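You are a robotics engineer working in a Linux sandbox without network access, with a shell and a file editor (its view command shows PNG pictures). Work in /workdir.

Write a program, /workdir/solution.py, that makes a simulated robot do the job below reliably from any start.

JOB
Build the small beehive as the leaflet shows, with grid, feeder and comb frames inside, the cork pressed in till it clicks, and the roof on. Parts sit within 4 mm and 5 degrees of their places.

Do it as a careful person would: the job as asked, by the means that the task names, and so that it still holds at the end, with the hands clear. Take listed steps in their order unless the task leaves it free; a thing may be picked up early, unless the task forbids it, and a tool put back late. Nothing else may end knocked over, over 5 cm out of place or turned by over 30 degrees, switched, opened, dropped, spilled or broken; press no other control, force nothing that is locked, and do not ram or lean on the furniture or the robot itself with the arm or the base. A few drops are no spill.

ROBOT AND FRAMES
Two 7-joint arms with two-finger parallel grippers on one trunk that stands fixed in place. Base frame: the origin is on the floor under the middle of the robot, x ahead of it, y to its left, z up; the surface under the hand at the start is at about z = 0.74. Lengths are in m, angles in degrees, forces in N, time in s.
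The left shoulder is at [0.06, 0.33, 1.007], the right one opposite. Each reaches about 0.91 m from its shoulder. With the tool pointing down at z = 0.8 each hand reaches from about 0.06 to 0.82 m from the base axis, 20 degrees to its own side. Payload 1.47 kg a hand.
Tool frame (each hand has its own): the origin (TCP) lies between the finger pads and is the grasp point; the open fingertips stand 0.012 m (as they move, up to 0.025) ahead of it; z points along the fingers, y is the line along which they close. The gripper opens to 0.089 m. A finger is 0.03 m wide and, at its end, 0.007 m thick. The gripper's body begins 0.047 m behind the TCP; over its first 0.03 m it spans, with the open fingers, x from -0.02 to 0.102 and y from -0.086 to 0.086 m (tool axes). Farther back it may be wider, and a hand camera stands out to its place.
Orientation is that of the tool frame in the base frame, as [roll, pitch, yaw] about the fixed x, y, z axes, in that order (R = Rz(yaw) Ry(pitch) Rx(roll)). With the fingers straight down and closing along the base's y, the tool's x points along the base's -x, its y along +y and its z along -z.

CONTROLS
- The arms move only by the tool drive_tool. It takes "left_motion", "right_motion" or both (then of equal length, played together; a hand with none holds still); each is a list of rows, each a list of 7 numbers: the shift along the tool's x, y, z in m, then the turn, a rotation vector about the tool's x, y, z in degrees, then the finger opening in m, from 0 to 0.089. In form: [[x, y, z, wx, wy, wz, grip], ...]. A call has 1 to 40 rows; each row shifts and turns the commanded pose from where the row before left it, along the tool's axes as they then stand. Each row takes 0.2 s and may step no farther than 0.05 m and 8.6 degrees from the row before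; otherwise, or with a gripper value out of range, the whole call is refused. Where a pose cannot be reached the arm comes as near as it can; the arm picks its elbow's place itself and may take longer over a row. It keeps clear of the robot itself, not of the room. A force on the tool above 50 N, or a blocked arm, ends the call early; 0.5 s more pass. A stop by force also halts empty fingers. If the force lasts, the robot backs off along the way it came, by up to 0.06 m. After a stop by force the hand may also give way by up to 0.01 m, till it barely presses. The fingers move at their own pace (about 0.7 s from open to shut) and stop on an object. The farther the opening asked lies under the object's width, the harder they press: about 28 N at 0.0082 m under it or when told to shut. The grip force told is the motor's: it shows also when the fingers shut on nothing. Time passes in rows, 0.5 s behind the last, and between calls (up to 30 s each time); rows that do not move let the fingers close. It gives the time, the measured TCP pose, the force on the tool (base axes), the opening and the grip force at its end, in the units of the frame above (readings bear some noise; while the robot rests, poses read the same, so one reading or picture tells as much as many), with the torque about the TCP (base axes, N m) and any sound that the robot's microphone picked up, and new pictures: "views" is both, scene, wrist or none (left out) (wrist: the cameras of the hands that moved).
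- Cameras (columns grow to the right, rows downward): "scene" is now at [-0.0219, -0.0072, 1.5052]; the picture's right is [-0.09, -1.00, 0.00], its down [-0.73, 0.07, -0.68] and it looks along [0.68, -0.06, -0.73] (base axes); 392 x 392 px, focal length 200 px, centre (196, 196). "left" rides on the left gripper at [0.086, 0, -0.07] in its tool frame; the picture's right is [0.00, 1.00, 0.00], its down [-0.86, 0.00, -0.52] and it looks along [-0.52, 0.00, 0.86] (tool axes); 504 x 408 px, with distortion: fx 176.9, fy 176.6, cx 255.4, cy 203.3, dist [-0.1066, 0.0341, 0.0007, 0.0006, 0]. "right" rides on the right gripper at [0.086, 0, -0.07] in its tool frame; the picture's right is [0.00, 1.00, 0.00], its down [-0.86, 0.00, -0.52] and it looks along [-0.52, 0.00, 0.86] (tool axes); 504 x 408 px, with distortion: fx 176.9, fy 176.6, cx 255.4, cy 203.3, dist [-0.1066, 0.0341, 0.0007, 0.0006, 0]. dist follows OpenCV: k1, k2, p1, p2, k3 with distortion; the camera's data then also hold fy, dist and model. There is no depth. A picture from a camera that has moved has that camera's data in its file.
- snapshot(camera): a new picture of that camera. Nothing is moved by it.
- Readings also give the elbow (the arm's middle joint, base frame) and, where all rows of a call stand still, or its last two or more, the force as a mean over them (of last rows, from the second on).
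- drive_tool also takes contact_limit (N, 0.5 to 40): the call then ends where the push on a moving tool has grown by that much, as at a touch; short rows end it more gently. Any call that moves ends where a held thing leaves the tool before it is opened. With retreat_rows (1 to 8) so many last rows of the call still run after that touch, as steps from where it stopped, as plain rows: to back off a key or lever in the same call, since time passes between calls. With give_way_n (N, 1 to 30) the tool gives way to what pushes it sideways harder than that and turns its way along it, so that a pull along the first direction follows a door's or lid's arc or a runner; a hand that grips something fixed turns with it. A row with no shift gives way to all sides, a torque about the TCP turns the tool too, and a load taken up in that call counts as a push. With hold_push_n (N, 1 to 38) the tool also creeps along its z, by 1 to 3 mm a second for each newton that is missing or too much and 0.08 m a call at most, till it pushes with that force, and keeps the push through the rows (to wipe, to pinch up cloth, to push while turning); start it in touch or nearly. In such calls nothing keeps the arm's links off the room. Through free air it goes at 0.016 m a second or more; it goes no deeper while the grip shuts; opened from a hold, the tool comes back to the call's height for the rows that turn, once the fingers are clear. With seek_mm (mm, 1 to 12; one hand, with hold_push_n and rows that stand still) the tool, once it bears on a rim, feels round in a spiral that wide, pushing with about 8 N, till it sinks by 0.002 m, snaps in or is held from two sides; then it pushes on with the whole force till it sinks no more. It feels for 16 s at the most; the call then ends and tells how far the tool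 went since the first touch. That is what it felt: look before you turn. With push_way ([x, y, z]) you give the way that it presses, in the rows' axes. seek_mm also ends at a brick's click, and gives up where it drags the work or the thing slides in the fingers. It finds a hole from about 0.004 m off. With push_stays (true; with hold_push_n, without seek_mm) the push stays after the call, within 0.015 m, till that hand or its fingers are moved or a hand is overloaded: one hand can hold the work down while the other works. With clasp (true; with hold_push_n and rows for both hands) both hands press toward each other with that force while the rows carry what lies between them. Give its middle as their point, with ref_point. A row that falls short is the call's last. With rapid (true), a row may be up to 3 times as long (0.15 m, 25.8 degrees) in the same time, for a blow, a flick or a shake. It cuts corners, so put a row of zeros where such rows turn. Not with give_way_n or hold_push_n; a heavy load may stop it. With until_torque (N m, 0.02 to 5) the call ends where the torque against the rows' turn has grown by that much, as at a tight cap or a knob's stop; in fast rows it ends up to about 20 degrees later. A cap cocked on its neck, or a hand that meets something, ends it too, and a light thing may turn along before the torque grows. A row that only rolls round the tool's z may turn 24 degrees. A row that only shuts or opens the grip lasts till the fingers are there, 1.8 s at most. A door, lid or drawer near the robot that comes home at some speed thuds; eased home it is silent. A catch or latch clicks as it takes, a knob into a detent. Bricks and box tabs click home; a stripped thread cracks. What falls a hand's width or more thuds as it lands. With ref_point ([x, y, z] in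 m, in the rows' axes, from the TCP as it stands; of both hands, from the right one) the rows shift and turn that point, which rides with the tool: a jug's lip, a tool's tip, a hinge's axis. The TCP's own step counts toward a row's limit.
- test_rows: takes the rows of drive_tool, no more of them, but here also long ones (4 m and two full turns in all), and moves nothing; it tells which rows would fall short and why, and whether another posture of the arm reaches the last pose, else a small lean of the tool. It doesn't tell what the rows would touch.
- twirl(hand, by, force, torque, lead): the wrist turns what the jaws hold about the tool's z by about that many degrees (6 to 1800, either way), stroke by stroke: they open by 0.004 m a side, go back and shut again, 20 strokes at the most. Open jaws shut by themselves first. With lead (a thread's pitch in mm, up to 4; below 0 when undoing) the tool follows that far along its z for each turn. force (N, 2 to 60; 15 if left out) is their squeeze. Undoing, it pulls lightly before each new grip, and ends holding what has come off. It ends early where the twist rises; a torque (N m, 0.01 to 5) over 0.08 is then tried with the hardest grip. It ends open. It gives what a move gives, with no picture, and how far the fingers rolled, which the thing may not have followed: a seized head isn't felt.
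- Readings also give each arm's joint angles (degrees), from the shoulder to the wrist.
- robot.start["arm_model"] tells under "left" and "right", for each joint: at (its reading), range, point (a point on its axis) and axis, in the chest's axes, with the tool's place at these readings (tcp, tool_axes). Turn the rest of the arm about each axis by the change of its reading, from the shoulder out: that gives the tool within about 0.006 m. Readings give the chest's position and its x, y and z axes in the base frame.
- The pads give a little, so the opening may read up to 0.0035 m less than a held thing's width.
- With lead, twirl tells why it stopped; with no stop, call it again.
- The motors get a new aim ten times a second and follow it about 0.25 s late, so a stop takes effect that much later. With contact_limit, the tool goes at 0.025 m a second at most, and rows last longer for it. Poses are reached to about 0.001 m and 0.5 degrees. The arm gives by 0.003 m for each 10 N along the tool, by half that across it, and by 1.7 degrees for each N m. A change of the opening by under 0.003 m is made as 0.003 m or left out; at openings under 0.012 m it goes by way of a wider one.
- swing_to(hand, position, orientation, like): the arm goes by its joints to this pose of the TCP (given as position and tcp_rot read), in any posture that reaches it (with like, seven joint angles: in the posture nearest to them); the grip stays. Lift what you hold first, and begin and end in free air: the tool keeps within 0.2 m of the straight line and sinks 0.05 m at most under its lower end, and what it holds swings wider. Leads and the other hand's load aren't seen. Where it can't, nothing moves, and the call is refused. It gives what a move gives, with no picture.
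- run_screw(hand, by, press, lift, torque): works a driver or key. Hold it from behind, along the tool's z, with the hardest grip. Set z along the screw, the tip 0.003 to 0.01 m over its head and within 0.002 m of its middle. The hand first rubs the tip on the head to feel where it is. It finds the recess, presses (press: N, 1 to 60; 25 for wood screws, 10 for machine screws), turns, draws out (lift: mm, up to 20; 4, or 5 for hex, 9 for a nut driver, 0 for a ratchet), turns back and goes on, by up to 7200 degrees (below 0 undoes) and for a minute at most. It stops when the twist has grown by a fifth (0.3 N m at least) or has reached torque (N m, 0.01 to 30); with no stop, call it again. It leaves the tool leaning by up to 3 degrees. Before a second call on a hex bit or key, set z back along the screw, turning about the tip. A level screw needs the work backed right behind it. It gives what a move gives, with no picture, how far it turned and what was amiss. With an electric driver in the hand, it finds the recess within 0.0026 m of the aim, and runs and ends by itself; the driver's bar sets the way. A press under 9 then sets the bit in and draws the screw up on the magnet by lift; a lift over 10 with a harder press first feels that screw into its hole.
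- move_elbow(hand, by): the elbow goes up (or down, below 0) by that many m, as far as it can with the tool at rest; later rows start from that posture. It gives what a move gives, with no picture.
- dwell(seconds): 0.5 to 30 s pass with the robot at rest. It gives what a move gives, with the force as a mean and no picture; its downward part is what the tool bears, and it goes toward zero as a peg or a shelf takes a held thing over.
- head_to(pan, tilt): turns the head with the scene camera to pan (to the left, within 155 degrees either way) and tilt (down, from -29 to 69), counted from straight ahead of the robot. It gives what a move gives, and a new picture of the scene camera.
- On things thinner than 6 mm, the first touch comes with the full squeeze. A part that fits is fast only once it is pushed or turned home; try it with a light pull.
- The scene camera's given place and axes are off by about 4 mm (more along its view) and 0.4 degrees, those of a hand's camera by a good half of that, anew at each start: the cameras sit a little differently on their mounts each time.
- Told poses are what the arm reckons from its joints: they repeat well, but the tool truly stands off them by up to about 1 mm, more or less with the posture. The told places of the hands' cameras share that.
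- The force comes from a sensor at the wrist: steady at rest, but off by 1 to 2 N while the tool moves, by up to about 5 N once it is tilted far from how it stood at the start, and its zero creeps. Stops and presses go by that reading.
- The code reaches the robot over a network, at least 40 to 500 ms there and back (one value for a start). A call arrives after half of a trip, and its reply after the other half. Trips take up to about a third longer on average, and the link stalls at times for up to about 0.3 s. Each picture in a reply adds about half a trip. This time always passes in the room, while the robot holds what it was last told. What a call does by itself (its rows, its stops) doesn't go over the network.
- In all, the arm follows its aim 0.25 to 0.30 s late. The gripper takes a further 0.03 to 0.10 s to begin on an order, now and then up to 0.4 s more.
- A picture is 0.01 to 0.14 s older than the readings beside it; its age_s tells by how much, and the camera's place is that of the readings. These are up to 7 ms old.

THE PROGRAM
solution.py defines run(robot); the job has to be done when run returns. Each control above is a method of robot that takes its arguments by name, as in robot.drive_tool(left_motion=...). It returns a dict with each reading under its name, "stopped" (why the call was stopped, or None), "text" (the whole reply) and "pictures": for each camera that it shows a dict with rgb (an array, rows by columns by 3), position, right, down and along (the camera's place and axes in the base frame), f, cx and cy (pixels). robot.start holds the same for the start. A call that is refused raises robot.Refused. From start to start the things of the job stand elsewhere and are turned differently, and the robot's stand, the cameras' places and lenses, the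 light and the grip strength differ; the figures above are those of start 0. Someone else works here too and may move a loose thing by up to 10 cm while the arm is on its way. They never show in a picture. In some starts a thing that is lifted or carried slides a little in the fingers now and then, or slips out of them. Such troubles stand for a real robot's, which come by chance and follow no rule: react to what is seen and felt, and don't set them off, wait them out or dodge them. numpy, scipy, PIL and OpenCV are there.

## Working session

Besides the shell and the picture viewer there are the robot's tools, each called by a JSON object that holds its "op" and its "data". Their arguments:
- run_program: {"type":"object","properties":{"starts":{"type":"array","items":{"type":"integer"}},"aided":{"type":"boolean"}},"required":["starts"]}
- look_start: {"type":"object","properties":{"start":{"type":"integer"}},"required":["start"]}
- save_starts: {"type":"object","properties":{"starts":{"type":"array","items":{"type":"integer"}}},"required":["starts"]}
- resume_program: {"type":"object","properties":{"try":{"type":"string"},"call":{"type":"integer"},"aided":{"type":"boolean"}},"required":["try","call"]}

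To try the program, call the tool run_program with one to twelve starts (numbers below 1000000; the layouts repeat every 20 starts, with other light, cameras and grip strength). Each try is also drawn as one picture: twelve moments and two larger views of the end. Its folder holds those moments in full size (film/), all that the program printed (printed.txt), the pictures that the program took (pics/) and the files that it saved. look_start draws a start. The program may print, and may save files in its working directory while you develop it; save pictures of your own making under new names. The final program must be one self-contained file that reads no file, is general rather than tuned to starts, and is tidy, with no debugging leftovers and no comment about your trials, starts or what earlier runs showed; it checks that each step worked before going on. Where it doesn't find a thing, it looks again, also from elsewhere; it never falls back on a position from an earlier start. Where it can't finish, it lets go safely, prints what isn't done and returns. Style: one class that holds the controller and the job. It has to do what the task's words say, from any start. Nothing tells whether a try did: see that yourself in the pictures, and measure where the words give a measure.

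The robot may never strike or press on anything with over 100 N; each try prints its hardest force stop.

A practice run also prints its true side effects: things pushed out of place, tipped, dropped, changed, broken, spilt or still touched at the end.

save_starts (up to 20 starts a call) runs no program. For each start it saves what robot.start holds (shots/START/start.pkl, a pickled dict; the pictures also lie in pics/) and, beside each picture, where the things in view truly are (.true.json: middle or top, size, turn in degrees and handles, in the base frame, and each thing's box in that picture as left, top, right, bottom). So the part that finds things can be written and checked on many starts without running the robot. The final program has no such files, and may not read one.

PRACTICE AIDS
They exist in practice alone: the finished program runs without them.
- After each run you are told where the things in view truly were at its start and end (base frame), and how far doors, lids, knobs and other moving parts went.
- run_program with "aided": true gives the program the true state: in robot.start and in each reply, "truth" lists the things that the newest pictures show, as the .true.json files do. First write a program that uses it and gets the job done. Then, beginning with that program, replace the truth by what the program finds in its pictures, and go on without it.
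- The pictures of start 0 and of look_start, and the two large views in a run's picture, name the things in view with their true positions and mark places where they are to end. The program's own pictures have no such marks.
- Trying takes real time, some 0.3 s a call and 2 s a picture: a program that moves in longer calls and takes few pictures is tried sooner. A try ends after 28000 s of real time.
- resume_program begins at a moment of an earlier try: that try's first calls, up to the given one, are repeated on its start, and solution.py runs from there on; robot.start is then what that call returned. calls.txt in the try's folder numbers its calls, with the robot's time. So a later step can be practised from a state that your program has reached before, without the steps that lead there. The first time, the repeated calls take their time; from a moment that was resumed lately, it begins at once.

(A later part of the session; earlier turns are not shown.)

{"op": "run_program", "data": {"starts": [430,431,432,433,434,435,436,437,438,439]}}

```text
start 430: the program ran to its end; ended at 1413 s after 681 calls; force stops 0; side effects: none; picture: runs/065_start430/film.png
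truly, at the start (base frame, m): hive floor middle [0.566, -0.017, 0.807], turned -101.0 degrees; yellow hive wall middle [0.554, 0.302, 0.8], turned -75.0 degrees; blue hive wall middle [0.615, 0.318, 0.8], turned -75.0 degrees; white hive wall middle [0.458, 0.395, 0.8], turned -75.0 degrees; white hive wall middle [0.495, 0.252, 0.8], turned -75.0 degrees; red queen grid middle [0.394, 0.378, 0.799], turned -75.0 degrees; comb frame middle [0.432, 0.235, 0.796], turned -75.0 degrees; comb frame middle [0.33, 0.361, 0.796], turned -75.0 degrees; comb frame middle [0.372, 0.219, 0.796], turned -76.0 degrees; green entrance gate middle [0.323, 0.196, 0.754], turned 105.0 degrees; bee feeder middle [0.366, -0.091, 0.782], turned -140.0 degrees; inner cover middle [0.383, -0.273, 0.753], turned -89.0 degrees; hive roof middle [0.563, -0.333, 0.775], turned -89.0 degrees; cork middle [0.337, 0.09, 0.752], turned 122.0 degrees; panel board middle [0.477, 0.323, 0.771], turned -75.0 degrees; leaflet middle [0.822, -0.056, 0.873], turned -89.0 degrees
truly, at the end (base frame, m): hive floor middle [0.567, -0.017, 0.807], turned -102.0 degrees; yellow hive wall middle [0.52, -0.007, 0.8], turned -102.0 degrees; green entrance gate middle [0.512, 0.035, 0.788], turned -102.0 degrees; hive roof middle [0.582, -0.021, 0.87], turned -102.0 degrees; panel board middle [0.477, 0.323, 0.771], turned -75.0 degrees
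Setback: the blue wall has left the fingers.
Setback: the fingers have missed the blue wall.
Setback: the grid has left the fingers.
The hive is built.

start 431: the program ran to its end; ended at 1278 s after 619 calls; force stops 0; side effects: none; picture: runs/065_start431/film.png
truly, at the start (base frame, m): hive floor middle [0.647, -0.112, 0.807], turned 84.0 degrees; yellow hive wall middle [0.632, 0.176, 0.8], turned -84.0 degrees; blue hive wall middle [0.695, 0.182, 0.8], turned -84.0 degrees; white hive wall middle [0.551, 0.282, 0.8], turned -84.0 degrees; white hive wall middle [0.567, 0.134, 0.8], turned -84.0 degrees; red queen grid middle [0.485, 0.274, 0.799], turned -84.0 degrees; comb frame middle [0.501, 0.127, 0.796], turned -84.0 degrees; comb frame middle [0.419, 0.267, 0.796], turned -84.0 degrees; comb frame middle [0.435, 0.12, 0.796], turned -84.0 degrees; green entrance gate middle [0.729, 0.061, 0.754], turned -69.0 degrees; bee feeder middle [0.473, -0.072, 0.782], turned 13.0 degrees; inner cover middle [0.439, -0.434, 0.753], turned -90.0 degrees; hive roof middle [0.735, -0.463, 0.775], turned 22.0 degrees; cork middle [0.499, -0.177, 0.752], turned 110.0 degrees; panel board middle [0.559, 0.208, 0.771], turned -84.0 degrees
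truly, at the end (base frame, m): hive floor middle [0.617, -0.108, 0.807], turned 86.0 degrees; blue hive wall middle [0.543, -0.104, 0.8], turned 86.0 degrees; white hive wall middle [0.609, -0.005, 0.8], turned 176.0 degrees; hive roof middle [0.601, -0.106, 0.87], turned 87.0 degrees
Setback: the grid has left the fingers.
The hive is built.

start 432: the program ran to its end; ended at 1353 s after 647 calls; force stops 0; side effects: none; picture: runs/065_start432/film.png
truly, at the start (base frame, m): hive floor middle [0.639, -0.125, 0.807], turned 162.0 degrees; yellow hive wall middle [0.653, 0.219, 0.8], turned -80.0 degrees; blue hive wall middle [0.716, 0.23, 0.8], turned -80.0 degrees; white hive wall middle [0.565, 0.318, 0.8], turned -80.0 degrees; white hive wall middle [0.592, 0.173, 0.8], turned -80.0 degrees; red queen grid middle [0.5, 0.306, 0.799], turned -80.0 degrees; comb frame middle [0.527, 0.161, 0.796], turned -80.0 degrees; comb frame middle [0.435, 0.294, 0.796], turned -80.0 degrees; comb frame middle [0.462, 0.149, 0.796], turned -80.0 degrees; green entrance gate middle [0.653, 0.436, 0.745], turned 74.0 degrees; bee feeder middle [0.444, -0.027, 0.782], turned 16.0 degrees; inner cover middle [0.446, -0.424, 0.753], turned -87.0 degrees; hive roof middle [0.681, -0.462, 0.775], turned 171.0 degrees; cork middle [0.431, -0.181, 0.752], turned 28.0 degrees; panel board middle [0.578, 0.246, 0.771], turned -80.0 degrees
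truly, at the end (base frame, m): hive floor middle [0.604, -0.118, 0.807], turned 164.0 degrees; yellow hive wall middle [0.618, -0.072, 0.8], turned 164.0 degrees; blue hive wall middle [0.585, -0.19, 0.8], turned 164.0 degrees; white hive wall middle [0.502, -0.103, 0.8], turned -106.0 degrees; green entrance gate middle [0.661, -0.068, 0.788], turned 164.0 degrees; hive roof middle [0.6, -0.133, 0.87], turned 164.0 degrees
Setback: the frame 1 has left the fingers.
The hive is built.

start 433: the program ran to its end; ended at 1489 s after 573 calls; force stops 0; side effects: none; picture: runs/065_start433/film.png
truly, at the start (base frame, m): hive floor middle [0.6, -0.1, 0.807], turned -90.0 degrees; yellow hive wall middle [0.669, 0.219, 0.8], turned -82.0 degrees; blue hive wall middle [0.732, 0.228, 0.8], turned -82.0 degrees; white hive wall middle [0.585, 0.322, 0.8], turned -82.0 degrees; white hive wall middle [0.605, 0.176, 0.8], turned -82.0 degrees; red queen grid middle [0.519, 0.313, 0.799], turned -82.0 degrees; comb frame middle [0.54, 0.167, 0.796], turned -82.0 degrees; comb frame middle [0.454, 0.304, 0.796], turned -82.0 degrees; comb frame middle [0.474, 0.158, 0.796], turned -82.0 degrees; green entrance gate middle [0.676, 0.421, 0.75], turned 104.0 degrees; bee feeder middle [0.432, -0.148, 0.782], turned 2.0 degrees; inner cover middle [0.447, -0.419, 0.753], turned -97.0 degrees; hive roof middle [0.664, -0.448, 0.775], turned -83.0 degrees; cork middle [0.764, -0.199, 0.752], turned 58.0 degrees; panel board middle [0.595, 0.249, 0.771], turned -82.0 degrees
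truly, at the end (base frame, m): hive floor middle [0.6, -0.1, 0.807], turned -90.0 degrees; yellow hive wall middle [0.552, -0.101, 0.8], turned -90.0 degrees; blue hive wall middle [0.675, -0.101, 0.8], turned -90.0 degrees; white hive wall middle [0.615, 0.001, 0.8], turned -180.0 degrees; white hive wall middle [0.616, -0.203, 0.8], turned 0.0 degrees; red queen grid middle [0.616, -0.135, 0.8], turned -180.0 degrees; comb frame middle [0.54, 0.167, 0.796], turned -82.0 degrees; comb frame middle [0.454, 0.304, 0.796], turned -82.0 degrees; comb frame middle [0.474, 0.158, 0.796], turned -82.0 degrees; green entrance gate middle [0.676, 0.42, 0.75], turned 104.0 degrees; bee feeder middle [0.29, -0.428, 0.026], turned 123.0 degrees; inner cover middle [0.447, -0.419, 0.753], turned -97.0 degrees; hive roof middle [0.664, -0.448, 0.775], turned -83.0 degrees
Setback: the feeder has left the fingers.
Setback: the hive or the feeder is not to be seen.
Setback: the hive or the feeder is not to be seen.
Setback: there is no way to fetch the feeder.
Setback: there is no way to fetch the feeder.
Setback: there is no way to fetch the feeder.
Setback: there is no way to fetch the feeder.
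Setback: there is no way to fetch the feeder.
Setback: there is no way to fetch the feeder.
Setback: there is no way to fetch the feeder.
Setback: there is no way to fetch the feeder.
Stopped: the feeder could not be built in.
Not done: feeder, frame 1, frame 2, frame 3, gate, cover, cork, roof.

start 434: the program ran to its end; ended at 925 s after 489 calls; force stops 0; side effects: none; picture: runs/065_start434/film.png
truly, at the start (base frame, m): hive floor middle [0.643, -0.125, 0.807], turned -97.0 degrees; yellow hive wall middle [0.634, 0.16, 0.8], turned -90.0 degrees; blue hive wall middle [0.698, 0.16, 0.8], turned -90.0 degrees; white hive wall middle [0.565, 0.274, 0.8], turned -90.0 degrees; white hive wall middle [0.565, 0.126, 0.8], turned -90.0 degrees; red queen grid middle [0.499, 0.274, 0.799], turned -90.0 degrees; comb frame middle [0.499, 0.126, 0.796], turned -90.0 degrees; comb frame middle [0.433, 0.274, 0.796], turned -90.0 degrees; comb frame middle [0.433, 0.126, 0.796], turned -90.0 degrees; green entrance gate middle [0.526, 0.4, 0.745], turned 7.0 degrees; bee feeder middle [0.407, -0.188, 0.782], turned 67.0 degrees; inner cover middle [0.457, -0.389, 0.753], turned -102.0 degrees; hive roof middle [0.656, -0.402, 0.775], turned -91.0 degrees; cork middle [0.497, -0.09, 0.752], turned -148.0 degrees; panel board middle [0.565, 0.2, 0.771], turned -90.0 degrees
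truly, at the end (base frame, m): hive floor middle [0.643, -0.125, 0.807], turned -97.0 degrees; yellow hive wall middle [0.596, -0.119, 0.8], turned -97.0 degrees; white hive wall middle [0.671, -0.026, 0.8], turned 173.0 degrees; green entrance gate middle [0.585, -0.077, 0.788], turned -97.0 degrees; hive roof middle [0.658, -0.125, 0.87], turned -97.0 degrees
The hive is built.

start 435: the program ran to its end; ended at 1291 s after 607 calls; force stops 0; side effects: none; picture: runs/065_start435/film.png
truly, at the start (base frame, m): hive floor middle [0.537, -0.12, 0.807], turned 88.0 degrees; yellow hive wall middle [0.534, 0.16, 0.8], turned -90.0 degrees; blue hive wall middle [0.598, 0.16, 0.8], turned -90.0 degrees; white hive wall middle [0.465, 0.274, 0.8], turned -90.0 degrees; white hive wall middle [0.465, 0.126, 0.8], turned -90.0 degrees; red queen grid middle [0.399, 0.274, 0.799], turned -90.0 degrees; comb frame middle [0.399, 0.126, 0.796], turned -90.0 degrees; comb frame middle [0.333, 0.274, 0.796], turned -90.0 degrees; comb frame middle [0.333, 0.126, 0.796], turned -90.0 degrees; green entrance gate middle [0.519, 0.391, 0.745], turned -147.0 degrees; bee feeder middle [0.321, -0.17, 0.782], turned 166.0 degrees; inner cover middle [0.347, -0.455, 0.753], turned -98.0 degrees; hive roof middle [0.548, -0.435, 0.775], turned -85.0 degrees; cork middle [0.394, -0.092, 0.752], turned -73.0 degrees; panel board middle [0.465, 0.2, 0.771], turned -90.0 degrees; leaflet middle [0.784, -0.232, 0.873], turned -87.0 degrees
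truly, at the end (base frame, m): hive floor middle [0.54, -0.121, 0.807], turned 90.0 degrees; blue hive wall middle [0.466, -0.119, 0.8], turned 90.0 degrees; hive roof middle [0.525, -0.121, 0.87], turned -90.0 degrees
Setback: the gate has left the fingers.
The hive is built.

start 436: the program ran to its end; ended at 1081 s after 557 calls; force stops 0; side effects: none; picture: runs/065_start436/film.png
truly, at the start (base frame, m): hive floor middle [0.52, -0.063, 0.807], turned 73.0 degrees; yellow hive wall middle [0.544, 0.204, 0.8], turned -89.0 degrees; blue hive wall middle [0.607, 0.204, 0.8], turned -89.0 degrees; white hive wall middle [0.474, 0.317, 0.8], turned -89.0 degrees; white hive wall middle [0.475, 0.169, 0.8], turned -89.0 degrees; red queen grid middle [0.408, 0.317, 0.799], turned -89.0 degrees; comb frame middle [0.409, 0.169, 0.796], turned -89.0 degrees; comb frame middle [0.342, 0.316, 0.796], turned -89.0 degrees; comb frame middle [0.343, 0.168, 0.796], turned -89.0 degrees; green entrance gate middle [0.403, 0.434, 0.745], turned 173.0 degrees; bee feeder middle [0.322, -0.126, 0.782], turned -110.0 degrees; inner cover middle [0.35, -0.404, 0.753], turned -96.0 degrees; hive roof middle [0.545, -0.382, 0.775], turned -98.0 degrees; cork middle [0.333, -0.25, 0.752], turned 132.0 degrees; panel board middle [0.474, 0.243, 0.771], turned -89.0 degrees; leaflet middle [0.808, -0.144, 0.873], turned -84.0 degrees
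truly, at the end (base frame, m): hive floor middle [0.52, -0.063, 0.807], turned 73.0 degrees; blue hive wall middle [0.449, -0.041, 0.8], turned 73.0 degrees; white hive wall middle [0.476, -0.156, 0.8], turned 163.0 degrees; hive roof middle [0.507, -0.058, 0.87], turned -107.0 degrees
Setback: the roof has left the fingers.
The hive is built.

start 437: the program ran to its end; ended at 916 s after 477 calls; force stops 0; side effects: none; picture: runs/065_start437/film.png
truly, at the start (base frame, m): hive floor middle [0.52, -0.129, 0.807], turned -98.0 degrees; yellow hive wall middle [0.542, 0.153, 0.8], turned -90.0 degrees; blue hive wall middle [0.606, 0.154, 0.8], turned -90.0 degrees; white hive wall middle [0.472, 0.267, 0.8], turned -90.0 degrees; white hive wall middle [0.473, 0.119, 0.8], turned -90.0 degrees; red queen grid middle [0.406, 0.266, 0.799], turned -90.0 degrees; comb frame middle [0.407, 0.118, 0.796], turned -90.0 degrees; comb frame middle [0.34, 0.266, 0.796], turned -90.0 degrees; comb frame middle [0.341, 0.118, 0.796], turned -90.0 degrees; green entrance gate middle [0.626, 0.34, 0.755], turned 30.0 degrees; bee feeder middle [0.299, -0.044, 0.782], turned 8.0 degrees; inner cover middle [0.379, -0.395, 0.753], turned -86.0 degrees; hive roof middle [0.628, -0.457, 0.775], turned 4.0 degrees; cork middle [0.377, -0.228, 0.752], turned -173.0 degrees; panel board middle [0.473, 0.193, 0.771], turned -90.0 degrees; leaflet middle [0.824, -0.135, 0.873], turned -90.0 degrees
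truly, at the end (base frame, m): hive floor middle [0.521, -0.129, 0.807], turned -98.0 degrees; yellow hive wall middle [0.473, -0.123, 0.8], turned -98.0 degrees; green entrance gate middle [0.463, -0.081, 0.788], turned -98.0 degrees; hive roof middle [0.536, -0.131, 0.87], turned 82.0 degrees
The hive is built.

start 438: the program ran to its end; ended at 1225 s after 567 calls; force stops 0; side effects: none; picture: runs/065_start438/film.png
truly, at the start (base frame, m): hive floor middle [0.583, -0.156, 0.807], turned 82.0 degrees; yellow hive wall middle [0.584, 0.11, 0.8], turned -90.0 degrees; blue hive wall middle [0.648, 0.11, 0.8], turned -90.0 degrees; white hive wall middle [0.515, 0.224, 0.8], turned -90.0 degrees; white hive wall middle [0.515, 0.076, 0.8], turned -90.0 degrees; red queen grid middle [0.449, 0.224, 0.799], turned -90.0 degrees; comb frame middle [0.449, 0.076, 0.796], turned -90.0 degrees; comb frame middle [0.383, 0.224, 0.796], turned -90.0 degrees; comb frame middle [0.383, 0.076, 0.796], turned -90.0 degrees; green entrance gate middle [0.652, 0.337, 0.745], turned -127.0 degrees; bee feeder middle [0.33, -0.098, 0.782], turned -177.0 degrees; inner cover middle [0.396, -0.374, 0.753], turned -90.0 degrees; hive roof middle [0.621, -0.448, 0.775], turned -95.0 degrees; cork middle [0.427, -0.19, 0.752], turned 92.0 degrees; panel board middle [0.515, 0.15, 0.771], turned -90.0 degrees
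truly, at the end (base frame, m): hive floor middle [0.585, -0.155, 0.807], turned 82.0 degrees; blue hive wall middle [0.511, -0.146, 0.8], turned 82.0 degrees; hive roof middle [0.571, -0.153, 0.87], turned -98.0 degrees
Setback: the frame 1 has left the fingers.
The hive is built.

start 439: the program ran to its end; ended at 949 s after 476 calls; force stops 0; side effects: none; picture: runs/065_start439/film.png
truly, at the start (base frame, m): hive floor middle [0.482, -0.029, 0.807], turned -91.0 degrees; yellow hive wall middle [0.519, 0.22, 0.8], turned -93.0 degrees; blue hive wall middle [0.582, 0.217, 0.8], turned -93.0 degrees; white hive wall middle [0.456, 0.338, 0.8], turned -93.0 degrees; white hive wall middle [0.448, 0.19, 0.8], turned -93.0 degrees; red queen grid middle [0.39, 0.341, 0.799], turned -93.0 degrees; comb frame middle [0.382, 0.194, 0.796], turned -93.0 degrees; comb frame middle [0.324, 0.345, 0.796], turned -93.0 degrees; comb frame middle [0.316, 0.197, 0.796], turned -93.0 degrees; bee feeder middle [0.303, -0.166, 0.782], turned 73.0 degrees; inner cover middle [0.354, -0.372, 0.753], turned -100.0 degrees; hive roof middle [0.57, -0.431, 0.775], turned -84.0 degrees; cork middle [0.244, 0.11, 0.752], turned 133.0 degrees; panel board middle [0.452, 0.264, 0.771], turned -93.0 degrees; leaflet middle [0.754, -0.049, 0.873], turned -91.0 degrees
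truly, at the end (base frame, m): hive floor middle [0.483, -0.03, 0.807], turned -91.0 degrees; yellow hive wall middle [0.434, -0.03, 0.8], turned -91.0 degrees; white hive wall middle [0.496, -0.132, 0.8], turned 178.0 degrees; green entrance gate middle [0.42, 0.01, 0.788], turned -91.0 degrees; hive roof middle [0.499, -0.03, 0.87], turned -92.0 degrees; panel board middle [0.452, 0.264, 0.771], turned -93.0 degrees
The hive is built.
```

```bash
cd /workdir; cmp solution.py dev/final_v7.py && echo "solution == v7"; cat dev/vf.py; head -c 900 dev/ends059.txt; ls runs | tail -12
```

```text
solution == v7
"""vf.py RUN: true end offsets (endsRUN.txt), and inner parts measured in the program's own pictures"""
from tr import *
import re,os
from multiprocessing import Pool
from PIL import Image
RUN=sys.argv[1]
def one(line):
    s=line[:3]; T=[(NAMES[m[1]],np.array(eval(m[2])),float(m[3])) for m in re.finditer(r'([a-z][a-z ]*) middle (\[[^\]]*\]), turned ([-\d.]+)',line)]
    H=shift(*T[0][1])@turn('z',T[0][2])@shift(*-model('hive')['middle']); H[2,3]=TABLE
    out=s+' true:'
    for n,c,y in T[1:]:
        if n in('rack','leaflet'): continue
        o=min(((c-middle(k,H@PLACES[k]))*1000 for k in PLACES if kind(k)==n),key=length)
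        out+=f" {n} {length(o):.1f}mm/{(y-T[0][2]+45)%90-45:.0f}d"
    F=sorted(glob.glob(f'/workdir/runs/{RUN}_start{s}/pics/*.png'),key=lambda f:int(os.path.basename(f).split('_')[0])); G={}; V=[]
    for f in F:
        cam=f.split('_')[-1][:-4]; j=json.load(open(f[:-4]+'.json')); j['rgb']=np.array(Image.open(f).convert('RGB'))
        if cam not in G: G[cam]=white_balance(make_view(cam,j,[]))
        if cam!='scene' and F.index(f)>len(F)*.35: V.append((f,cam,j))
    P={'hive':H,**{k:H@p for k,p in PLACES.items()}}; ims=[]
    for parts,shown in ((['grid','feeder','frame 1','frame 2','frame 3'],without(P,'cover','cork','roof','gate')),(['gate'],without(P,'cover','cork','roof')),(['cover','cork'],without(P,'roof'))):
        R=[]
        for f,cam,j in V:
            v=make_view(cam,j,[],G[cam])
            if not in_picture(v,project(v,middle(parts[0],P[parts[0]])[None]),40)[0]: continue
            v2,Q,_=fit_edges([v],shown,[(list(shown),H,spread(2.5,.7))],(4,3,2))
            R.append((min(agreement(v2,n,Q) for n in parts)*(1+.2*(distance(v['pose'],H)<.3)),f,v2[0],Q)); R=[max(R,key=lambda r:r[0])]
        R.sort(key=lambda r:-r[0]); sc,f,v,Q=R[0]
        _,Z,_=fit_edges([v],Q,[([n],shift(*middle(n,Q[n])),spread(3,3)) for n in parts],(3,2,2))
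        out+=f"\n     {os.path.basename(f)} "+' '.join(f"{n} {length(middle(n,Z[n])-middle(n,Q[n]))*1000:.1f}mm/{angle_between(Z[n],Q[n]):.1f}d ({agreement([v],n,Q):.2f})" for n in parts)
        u=project(v,middle(parts[-1] if parts[0]!='grid' else 'frame 1',Q[parts[-1] if parts[0]!='grid' else 'frame 1'])[None]+[0,0,.03*(parts[0]=='grid')])[0]
        h=int(np.clip(177*(.13 if parts[0]=='grid' else .07)/length(v['pose'][:3,3]-middle(parts[-1],Q[parts[-1]])),30,170))
        im=cv2.resize(cv2.getRectSubPix(np.uint8(255*(np.clip(v['image'],0,255)/255)**.8),(2*h,2*h),tuple(u.tolist())),(280,280),interpolation=cv2.INTER_CUBIC)[::-1,::-1].copy()
        cv2.putText(im,s,(4,18),0,.6,(255,0,255),2); ims.append(im)
    return out,ims
if __name__=='__main__':
    with Pool(2) as P: R=P.map(one,open(f'ends{RUN}.txt').read().strip().split('\n'))
    for o,_ in R: print(o)
    vis.save('a',vis.grid(sum([i for _,i in R],[]),6))
421 hive floor middle [0.528, -0.107, 0.807], turned -106.0 degrees; yellow hive wall middle [0.482, -0.093, 0.8], turned -106.0 degrees; white hive wall middle [0.571, -0.013, 0.8], turned 164.0 degrees; white hive wall middle [0.514, -0.209, 0.8], turned 164.0 degrees; green entrance gate middle [0.478, -0.051, 0.788], turned -106.0 degrees; hive roof middle [0.542, -0.109, 0.87], turned -106.0 degrees
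422 hive floor middle [0.674, -0.079, 0.807], turned -94.0 degrees; yellow hive wall middle [0.625, -0.076, 0.8], turned -94.0 degrees; white hive wall middle [0.696, 0.021, 0.8], turned 176.0 degrees; white hive wall middle [0.681, -0.182, 0.8], turned 176.0 degrees; green entrance gate middle [0.612, -0.035, 0.788], turned -94.0 degrees; hive roof middle [0.689, -0.081, 0.87], turned -94.0 degrees
423 hive floor middle [0.5, -0.196, 0.807], turned -89.0 degrees; yellow hive wall middle063_start617
064_start597
065_start430
065_start431
065_start432
065_start433
065_start434
065_start435
065_start436
065_start437
065_start438
065_start439
```

View /workdir/runs/065_start433/film.png

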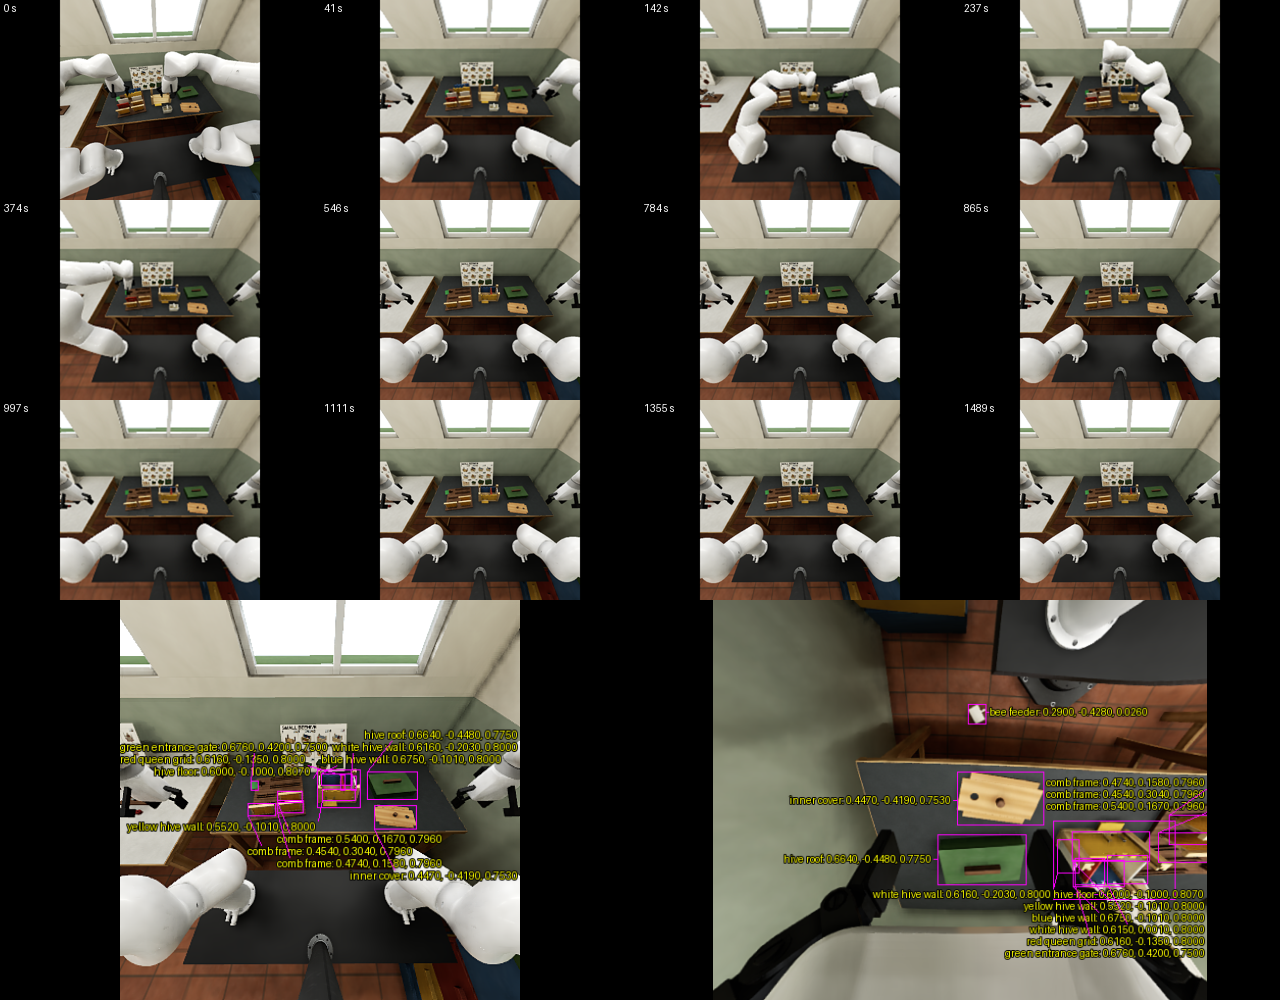

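```bash
cd /workdir/dev && export OMP_NUM_THREADS=1 OPENBLAS_NUM_THREADS=1 PYTHONPATH=.:$PYTHONPATH && cat > ends065.txt <<'E'
430 hive floor middle [0.567, -0.017, 0.807], turned -102.0 degrees; yellow hive wall middle [0.52, -0.007, 0.8], turned -102.0 degrees; green entrance gate middle [0.512, 0.035, 0.788], turned -102.0 degrees; hive roof middle [0.582, -0.021, 0.87], turned -102.0 degrees
431 hive floor middle [0.617, -0.108, 0.807], turned 86.0 degrees; blue hive wall middle [0.543, -0.104, 0.8], turned 86.0 degrees; white hive wall middle [0.609, -0.005, 0.8], turned 176.0 degrees; hive roof middle [0.601, -0.106, 0.87], turned 87.0 degrees
432 hive floor middle [0.604, -0.118, 0.807], turned 164.0 degrees; yellow hive wall middle [0.618, -0.072, 0.8], turned 164.0 degrees; blue hive wall middle [0.585, -0.19, 0.8], turned 164.0 degrees; white hive wall middle [0.502, -0.103, 0.8], turned -106.0 degrees; green entrance gate middle [0.661, -0.068, 0.788], turned 164.0 degrees; hive roof middle [0.6, -0.133, 0.87], turned 164.0 degrees
434 hive floor middle [0.643, -0.125, 0.807], turned -97.0 degrees; yellow hive wall middle [0.596, -0.119, 0.8], turned -97.0 degrees; white hive wall middle [0.671, -0.026, 0.8], turned 173.0 degrees; green entrance gate middle [0.585, -0.077, 0.788], turned -97.0 degrees; hive roof middle [0.658, -0.125, 0.87], turned -97.0 degrees
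435 hive floor middle [0.54, -0.121, 0.807], turned 90.0 degrees; blue hive wall middle [0.466, -0.119, 0.8], turned 90.0 degrees; hive roof middle [0.525, -0.121, 0.87], turned -90.0 degrees
436 hive floor middle [0.52, -0.063, 0.807], turned 73.0 degrees; blue hive wall middle [0.449, -0.041, 0.8], turned 73.0 degrees; white hive wall middle [0.476, -0.156, 0.8], turned 163.0 degrees; hive roof middle [0.507, -0.058, 0.87], turned -107.0 degrees
437 hive floor middle [0.521, -0.129, 0.807], turned -98.0 degrees; yellow hive wall middle [0.473, -0.123, 0.8], turned -98.0 degrees; green entrance gate middle [0.463, -0.081, 0.788], turned -98.0 degrees; hive roof middle [0.536, -0.131, 0.87], turned 82.0 degrees
438 hive floor middle [0.585, -0.155, 0.807], turned 82.0 degrees; blue hive wall middle [0.511, -0.146, 0.8], turned 82.0 degrees; hive roof middle [0.571, -0.153, 0.87], turned -98.0 degrees
439 hive floor middle [0.483, -0.03, 0.807], turned -91.0 degrees; yellow hive wall middle [0.434, -0.03, 0.8], turned -91.0 degrees; white hive wall middle [0.496, -0.132, 0.8], turned 178.0 degrees; green entrance gate middle [0.42, 0.01, 0.788], turned -91.0 degrees; hive roof middle [0.499, -0.03, 0.87], turned -92.0 degrees
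E
time python vf.py 065; grep -n "def save" -A4 vis.py; grep -n "" ../runs/065_start433/calls.txt | sed -n 205,235p
```

```text
430 true: yellow wall 0.1mm/0d gate 1.0mm/0d roof 1.1mm/0d
     581_left.png grid 0.9mm/0.4d (0.76) feeder 0.2mm/0.4d (0.76) frame 1 2.3mm/0.9d (0.68) frame 2 0.8mm/0.8d (0.73) frame 3 1.8mm/1.2d (0.90)
     611_right.png gate 0.2mm/1.9d (0.90)
     693_right.png cover 1.0mm/0.2d (0.91) cork 0.8mm/0.1d (0.90)
431 true: blue wall 1.2mm/0d white wall 0.3mm/0d roof 1.5mm/1d
     495_right.png grid 0.8mm/0.7d (0.91) feeder 0.6mm/0.5d (0.99) frame 1 0.5mm/1.4d (0.86) frame 2 0.4mm/0.7d (0.81) frame 3 0.5mm/0.9d (0.87)
     633_left.png gate 1.3mm/0.7d (0.96)
     623_left.png cover 0.3mm/0.2d (0.93) cork 0.4mm/0.4d (0.96)
432 true: yellow wall 0.8mm/0d blue wall 1.6mm/0d white wall 1.3mm/0d gate 1.0mm/0d roof 0.8mm/0d
     525_right.png grid 1.6mm/0.7d (0.88) feeder 1.1mm/1.1d (0.89) frame 1 1.6mm/1.2d (0.88) frame 2 0.7mm/1.0d (0.92) frame 3 0.1mm/1.2d (0.90)
     592_left.png gate 1.5mm/1.6d (0.80)
     665_right.png cover 1.1mm/0.3d (0.92) cork 0.8mm/0.9d (0.90)
434 true: yellow wall 0.7mm/0d white wall 0.8mm/0d gate 0.7mm/0d roof 1.9mm/0d
     374_right.png grid 0.7mm/1.4d (0.76) feeder 1.6mm/0.4d (0.87) frame 1 0.7mm/0.9d (0.53) frame 2 2.4mm/2.2d (0.38) frame 3 2.6mm/1.2d (1.00)
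     459_left.png gate 0.9mm/0.8d (1.00)
     501_left.png cover 0.8mm/0.2d (0.91) cork 0.8mm/0.4d (0.92)
435 true: blue wall 2.1mm/0d roof 0.5mm/0d
     477_left.png grid 0.5mm/0.6d (0.97) feeder 1.1mm/0.3d (1.00) frame 1 0.7mm/0.6d (0.97) frame 2 0.9mm/1.1d (1.00) frame 3 0.4mm/0.7d (0.96)
     512_right.png gate 0.7mm/0.2d (0.73)
     619_left.png cover 0.7mm/0.4d (0.89) cork 0.6mm/0.9d (0.85)
436 true: blue wall 0.3mm/0d white wall 0.2mm/0d roof 1.6mm/0d
     409_left.png grid 1.5mm/0.7d (0.97) feeder 2.0mm/1.1d (0.77) frame 1 1.1mm/1.6d (0.83) frame 2 1.1mm/1.9d (0.83) frame 3 0.6mm/0.8d (0.86)
     446_left.png gate 1.3mm/0.7d (0.97)
     490_left.png cover 0.2mm/0.3d (0.88) cork 1.0mm/0.7d (1.00)
437 true: yellow wall 0.8mm/0d gate 0.7mm/0d roof 0.5mm/0d
     403_left.png grid 1.2mm/1.1d (1.00) feeder 0.7mm/1.0d (0.92) frame 1 1.3mm/0.9d (0.66) frame 2 1.0mm/1.2d (0.69) frame 3 2.5mm/2.4d (0.60)
     411_right.png gate 0.3mm/1.7d (0.93)
     484_right.png cover 1.1mm/0.2d (0.94) cork 0.6mm/0.1d (0.94)
438 true: blue wall 1.4mm/0d roof 1.0mm/0d
     444_left.png grid 0.6mm/0.6d (0.78) feeder 1.1mm/0.6d (0.71) frame 1 0.2mm/0.7d (0.89) frame 2 0.7mm/1.0d (0.94) frame 3 0.4mm/0.6d (0.93)
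     505_right.png gate 0.9mm/1.5d (0.83)
     577_left.png cover 0.9mm/0.1d (0.92) cork 1.4mm/0.9d (0.79)
439 true: yellow wall 1.3mm/0d white wall 0.3mm/-1d gate 1.1mm/0d roof 1.2mm/-1d
     406_left.png grid 1.4mm/1.1d (0.99) feeder 1.9mm/1.6d (0.94) frame 1 2.5mm/2.5d (0.66) frame 2 1.5mm/0.5d (1.00) frame 3 0.8mm/1.1d (1.00)
     513_left.png gate 0.4mm/1.5d (0.92)
     487_right.png cover 0.8mm/0.3d (0.91) cork 1.2mm/0.6d (0.80)
19:def save(n,im): cv2.imwrite('/workdir/view/'+n+'.png',np.ascontiguousarray(im[...,::-1]) if im.ndim==3 else im)
20-def grid(ims,c):
21-    ims=list(ims)
22-    while len(ims)%c: ims.append(np.zeros_like(ims[0]))
23-    return np.vstack([np.hstack(ims[i:i+c]) for i in range(0,len(ims),c)])
205:205 454.1 s drive_tool
206:206 455.3 s drive_tool
207:207 458.1 s drive_tool
208:208 459.8 s drive_tool
209:209 462.1 s swing_to
210:210 463.4 s head_to
211:211 463.7 s snapshot
212:212 466.3 s swing_to
213:213 466.6 s snapshot
214:214 469.3 s swing_to
215:215 469.5 s snapshot
216:216 471.8 s swing_to
217:217 472.0 s snapshot
218:218 475.3 s swing_to
219:219 475.6 s snapshot
220:220 479.4 s swing_to
221:221 483.0 s swing_to
222:222 483.2 s snapshot
223:223 486.1 s drive_tool
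224:224 489.3 s swing_to
225:225 492.3 s swing_to
226:226 492.6 s snapshot
227:227 495.3 s swing_to
228:228 495.5 s snapshot
229:229 498.0 s swing_to
230:230 498.3 s snapshot
231:231 501.4 s swing_to
232:232 501.6 s snapshot
233:233 505.5 s swing_to
234:234 509.1 s swing_to
235:235 509.3 s snapshot
real	2m49.259s
user	5m3.226s
sys	0m7.298s
```

View /workdir/view/a.png

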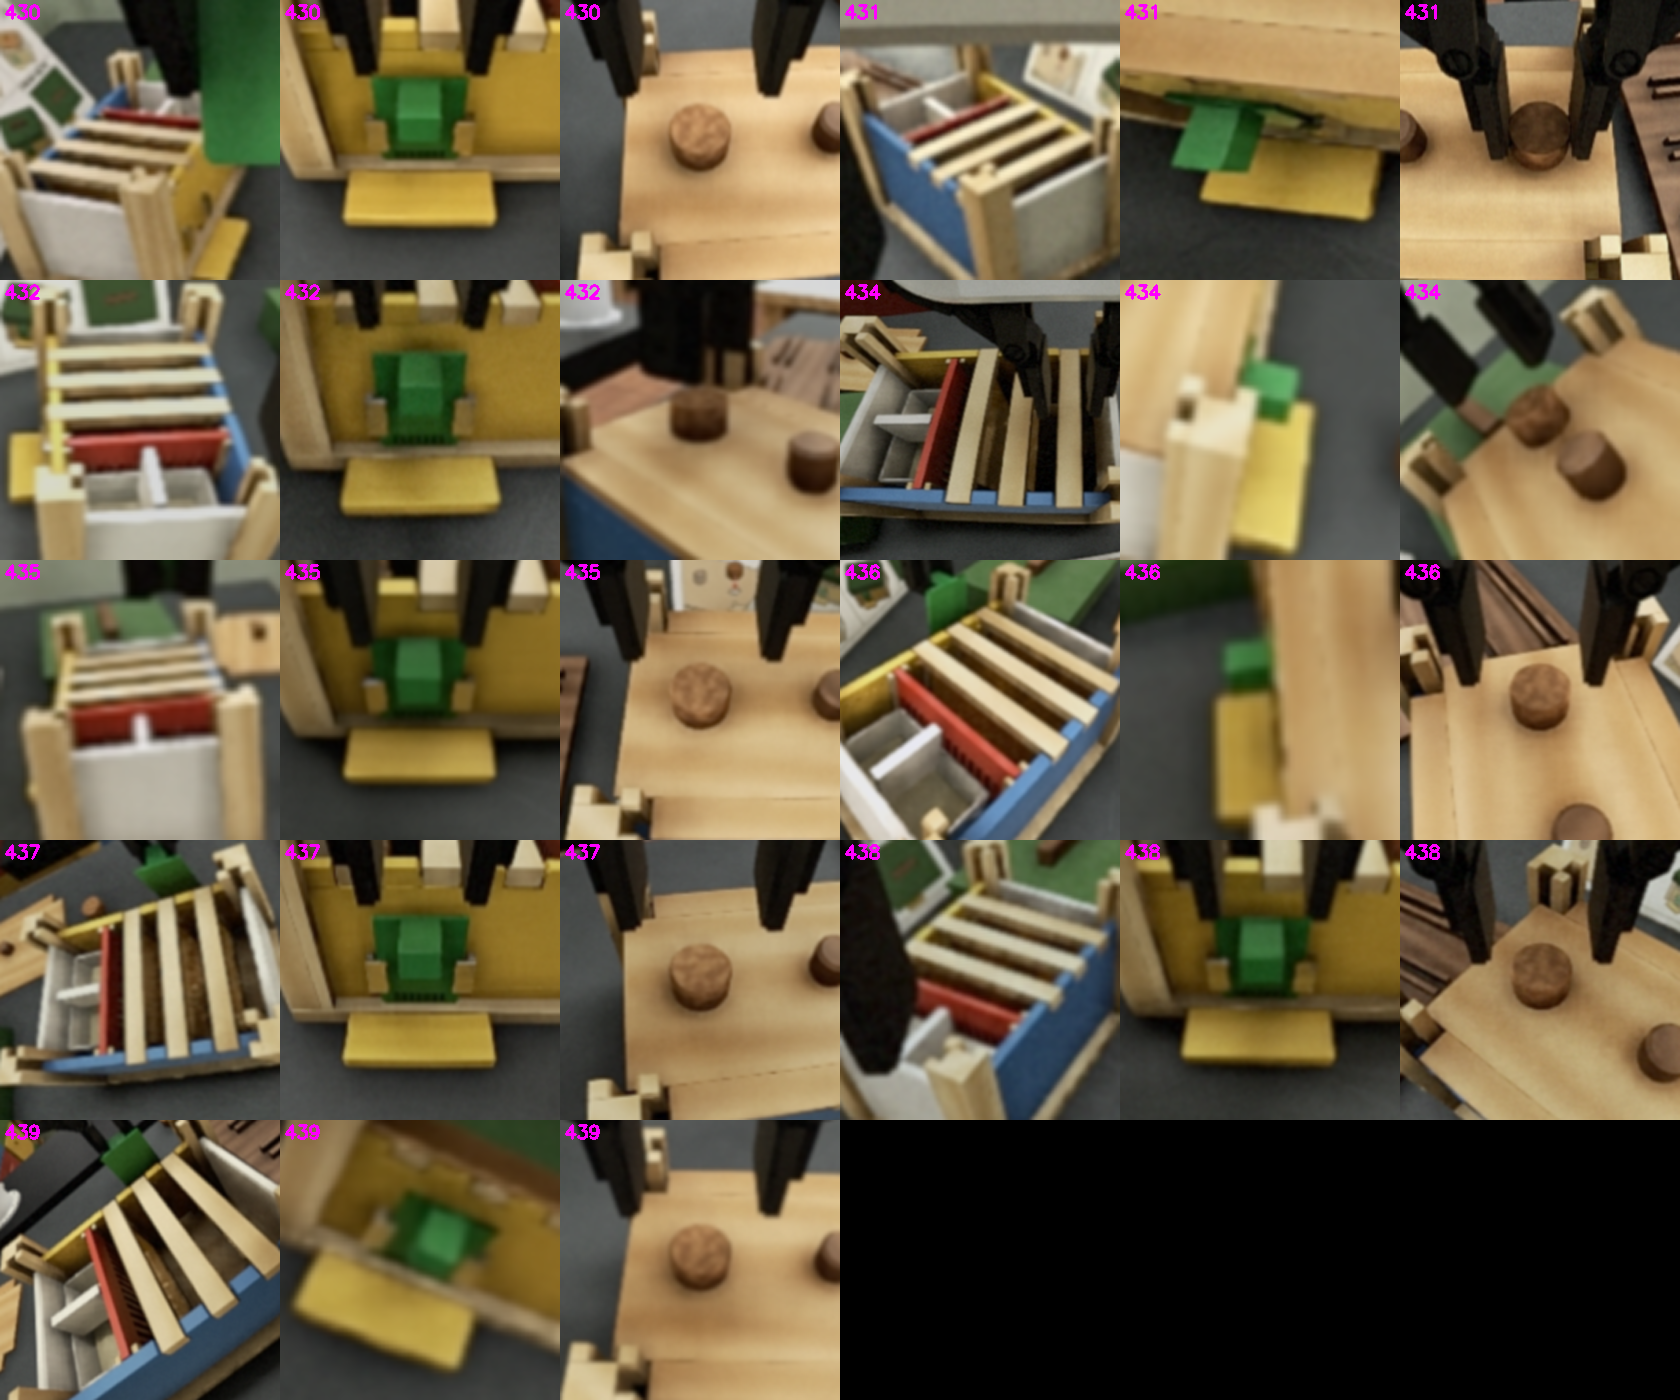

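```bash
cd /workdir; sed -n 192,210p runs/065_start433/calls.txt | tr '\n' ';'; echo; for s in 430 431 432 434 435 436 437 438 439; do tail -1 runs/065_start$s/printed.txt; done | sort | uniq -c; cmp solution.py dev/final_v7.py && cmp solution.py runs/065_start439/solution.py && echo "solution.py is the file that was tried"; grep -cE "open\(|pickle|imwrite|truth|log\.txt" solution.py
```

```text
192 428.5 s drive_tool;193 430.1 s drive_tool;194 433.2 s swing_to;195 435.0 s swing_to;196 437.6 s swing_to;197 441.2 s drive_tool;198 441.5 s snapshot;199 443.3 s drive_tool;200 445.5 s drive_tool;201 445.7 s snapshot;202 448.7 s drive_tool;203 449.9 s drive_tool;204 451.3 s drive_tool;205 454.1 s drive_tool;206 455.3 s drive_tool;207 458.1 s drive_tool;208 459.8 s drive_tool;209 462.1 s swing_to;210 463.4 s head_to;
      9 The hive is built.
solution.py is the file that was tried
0
```

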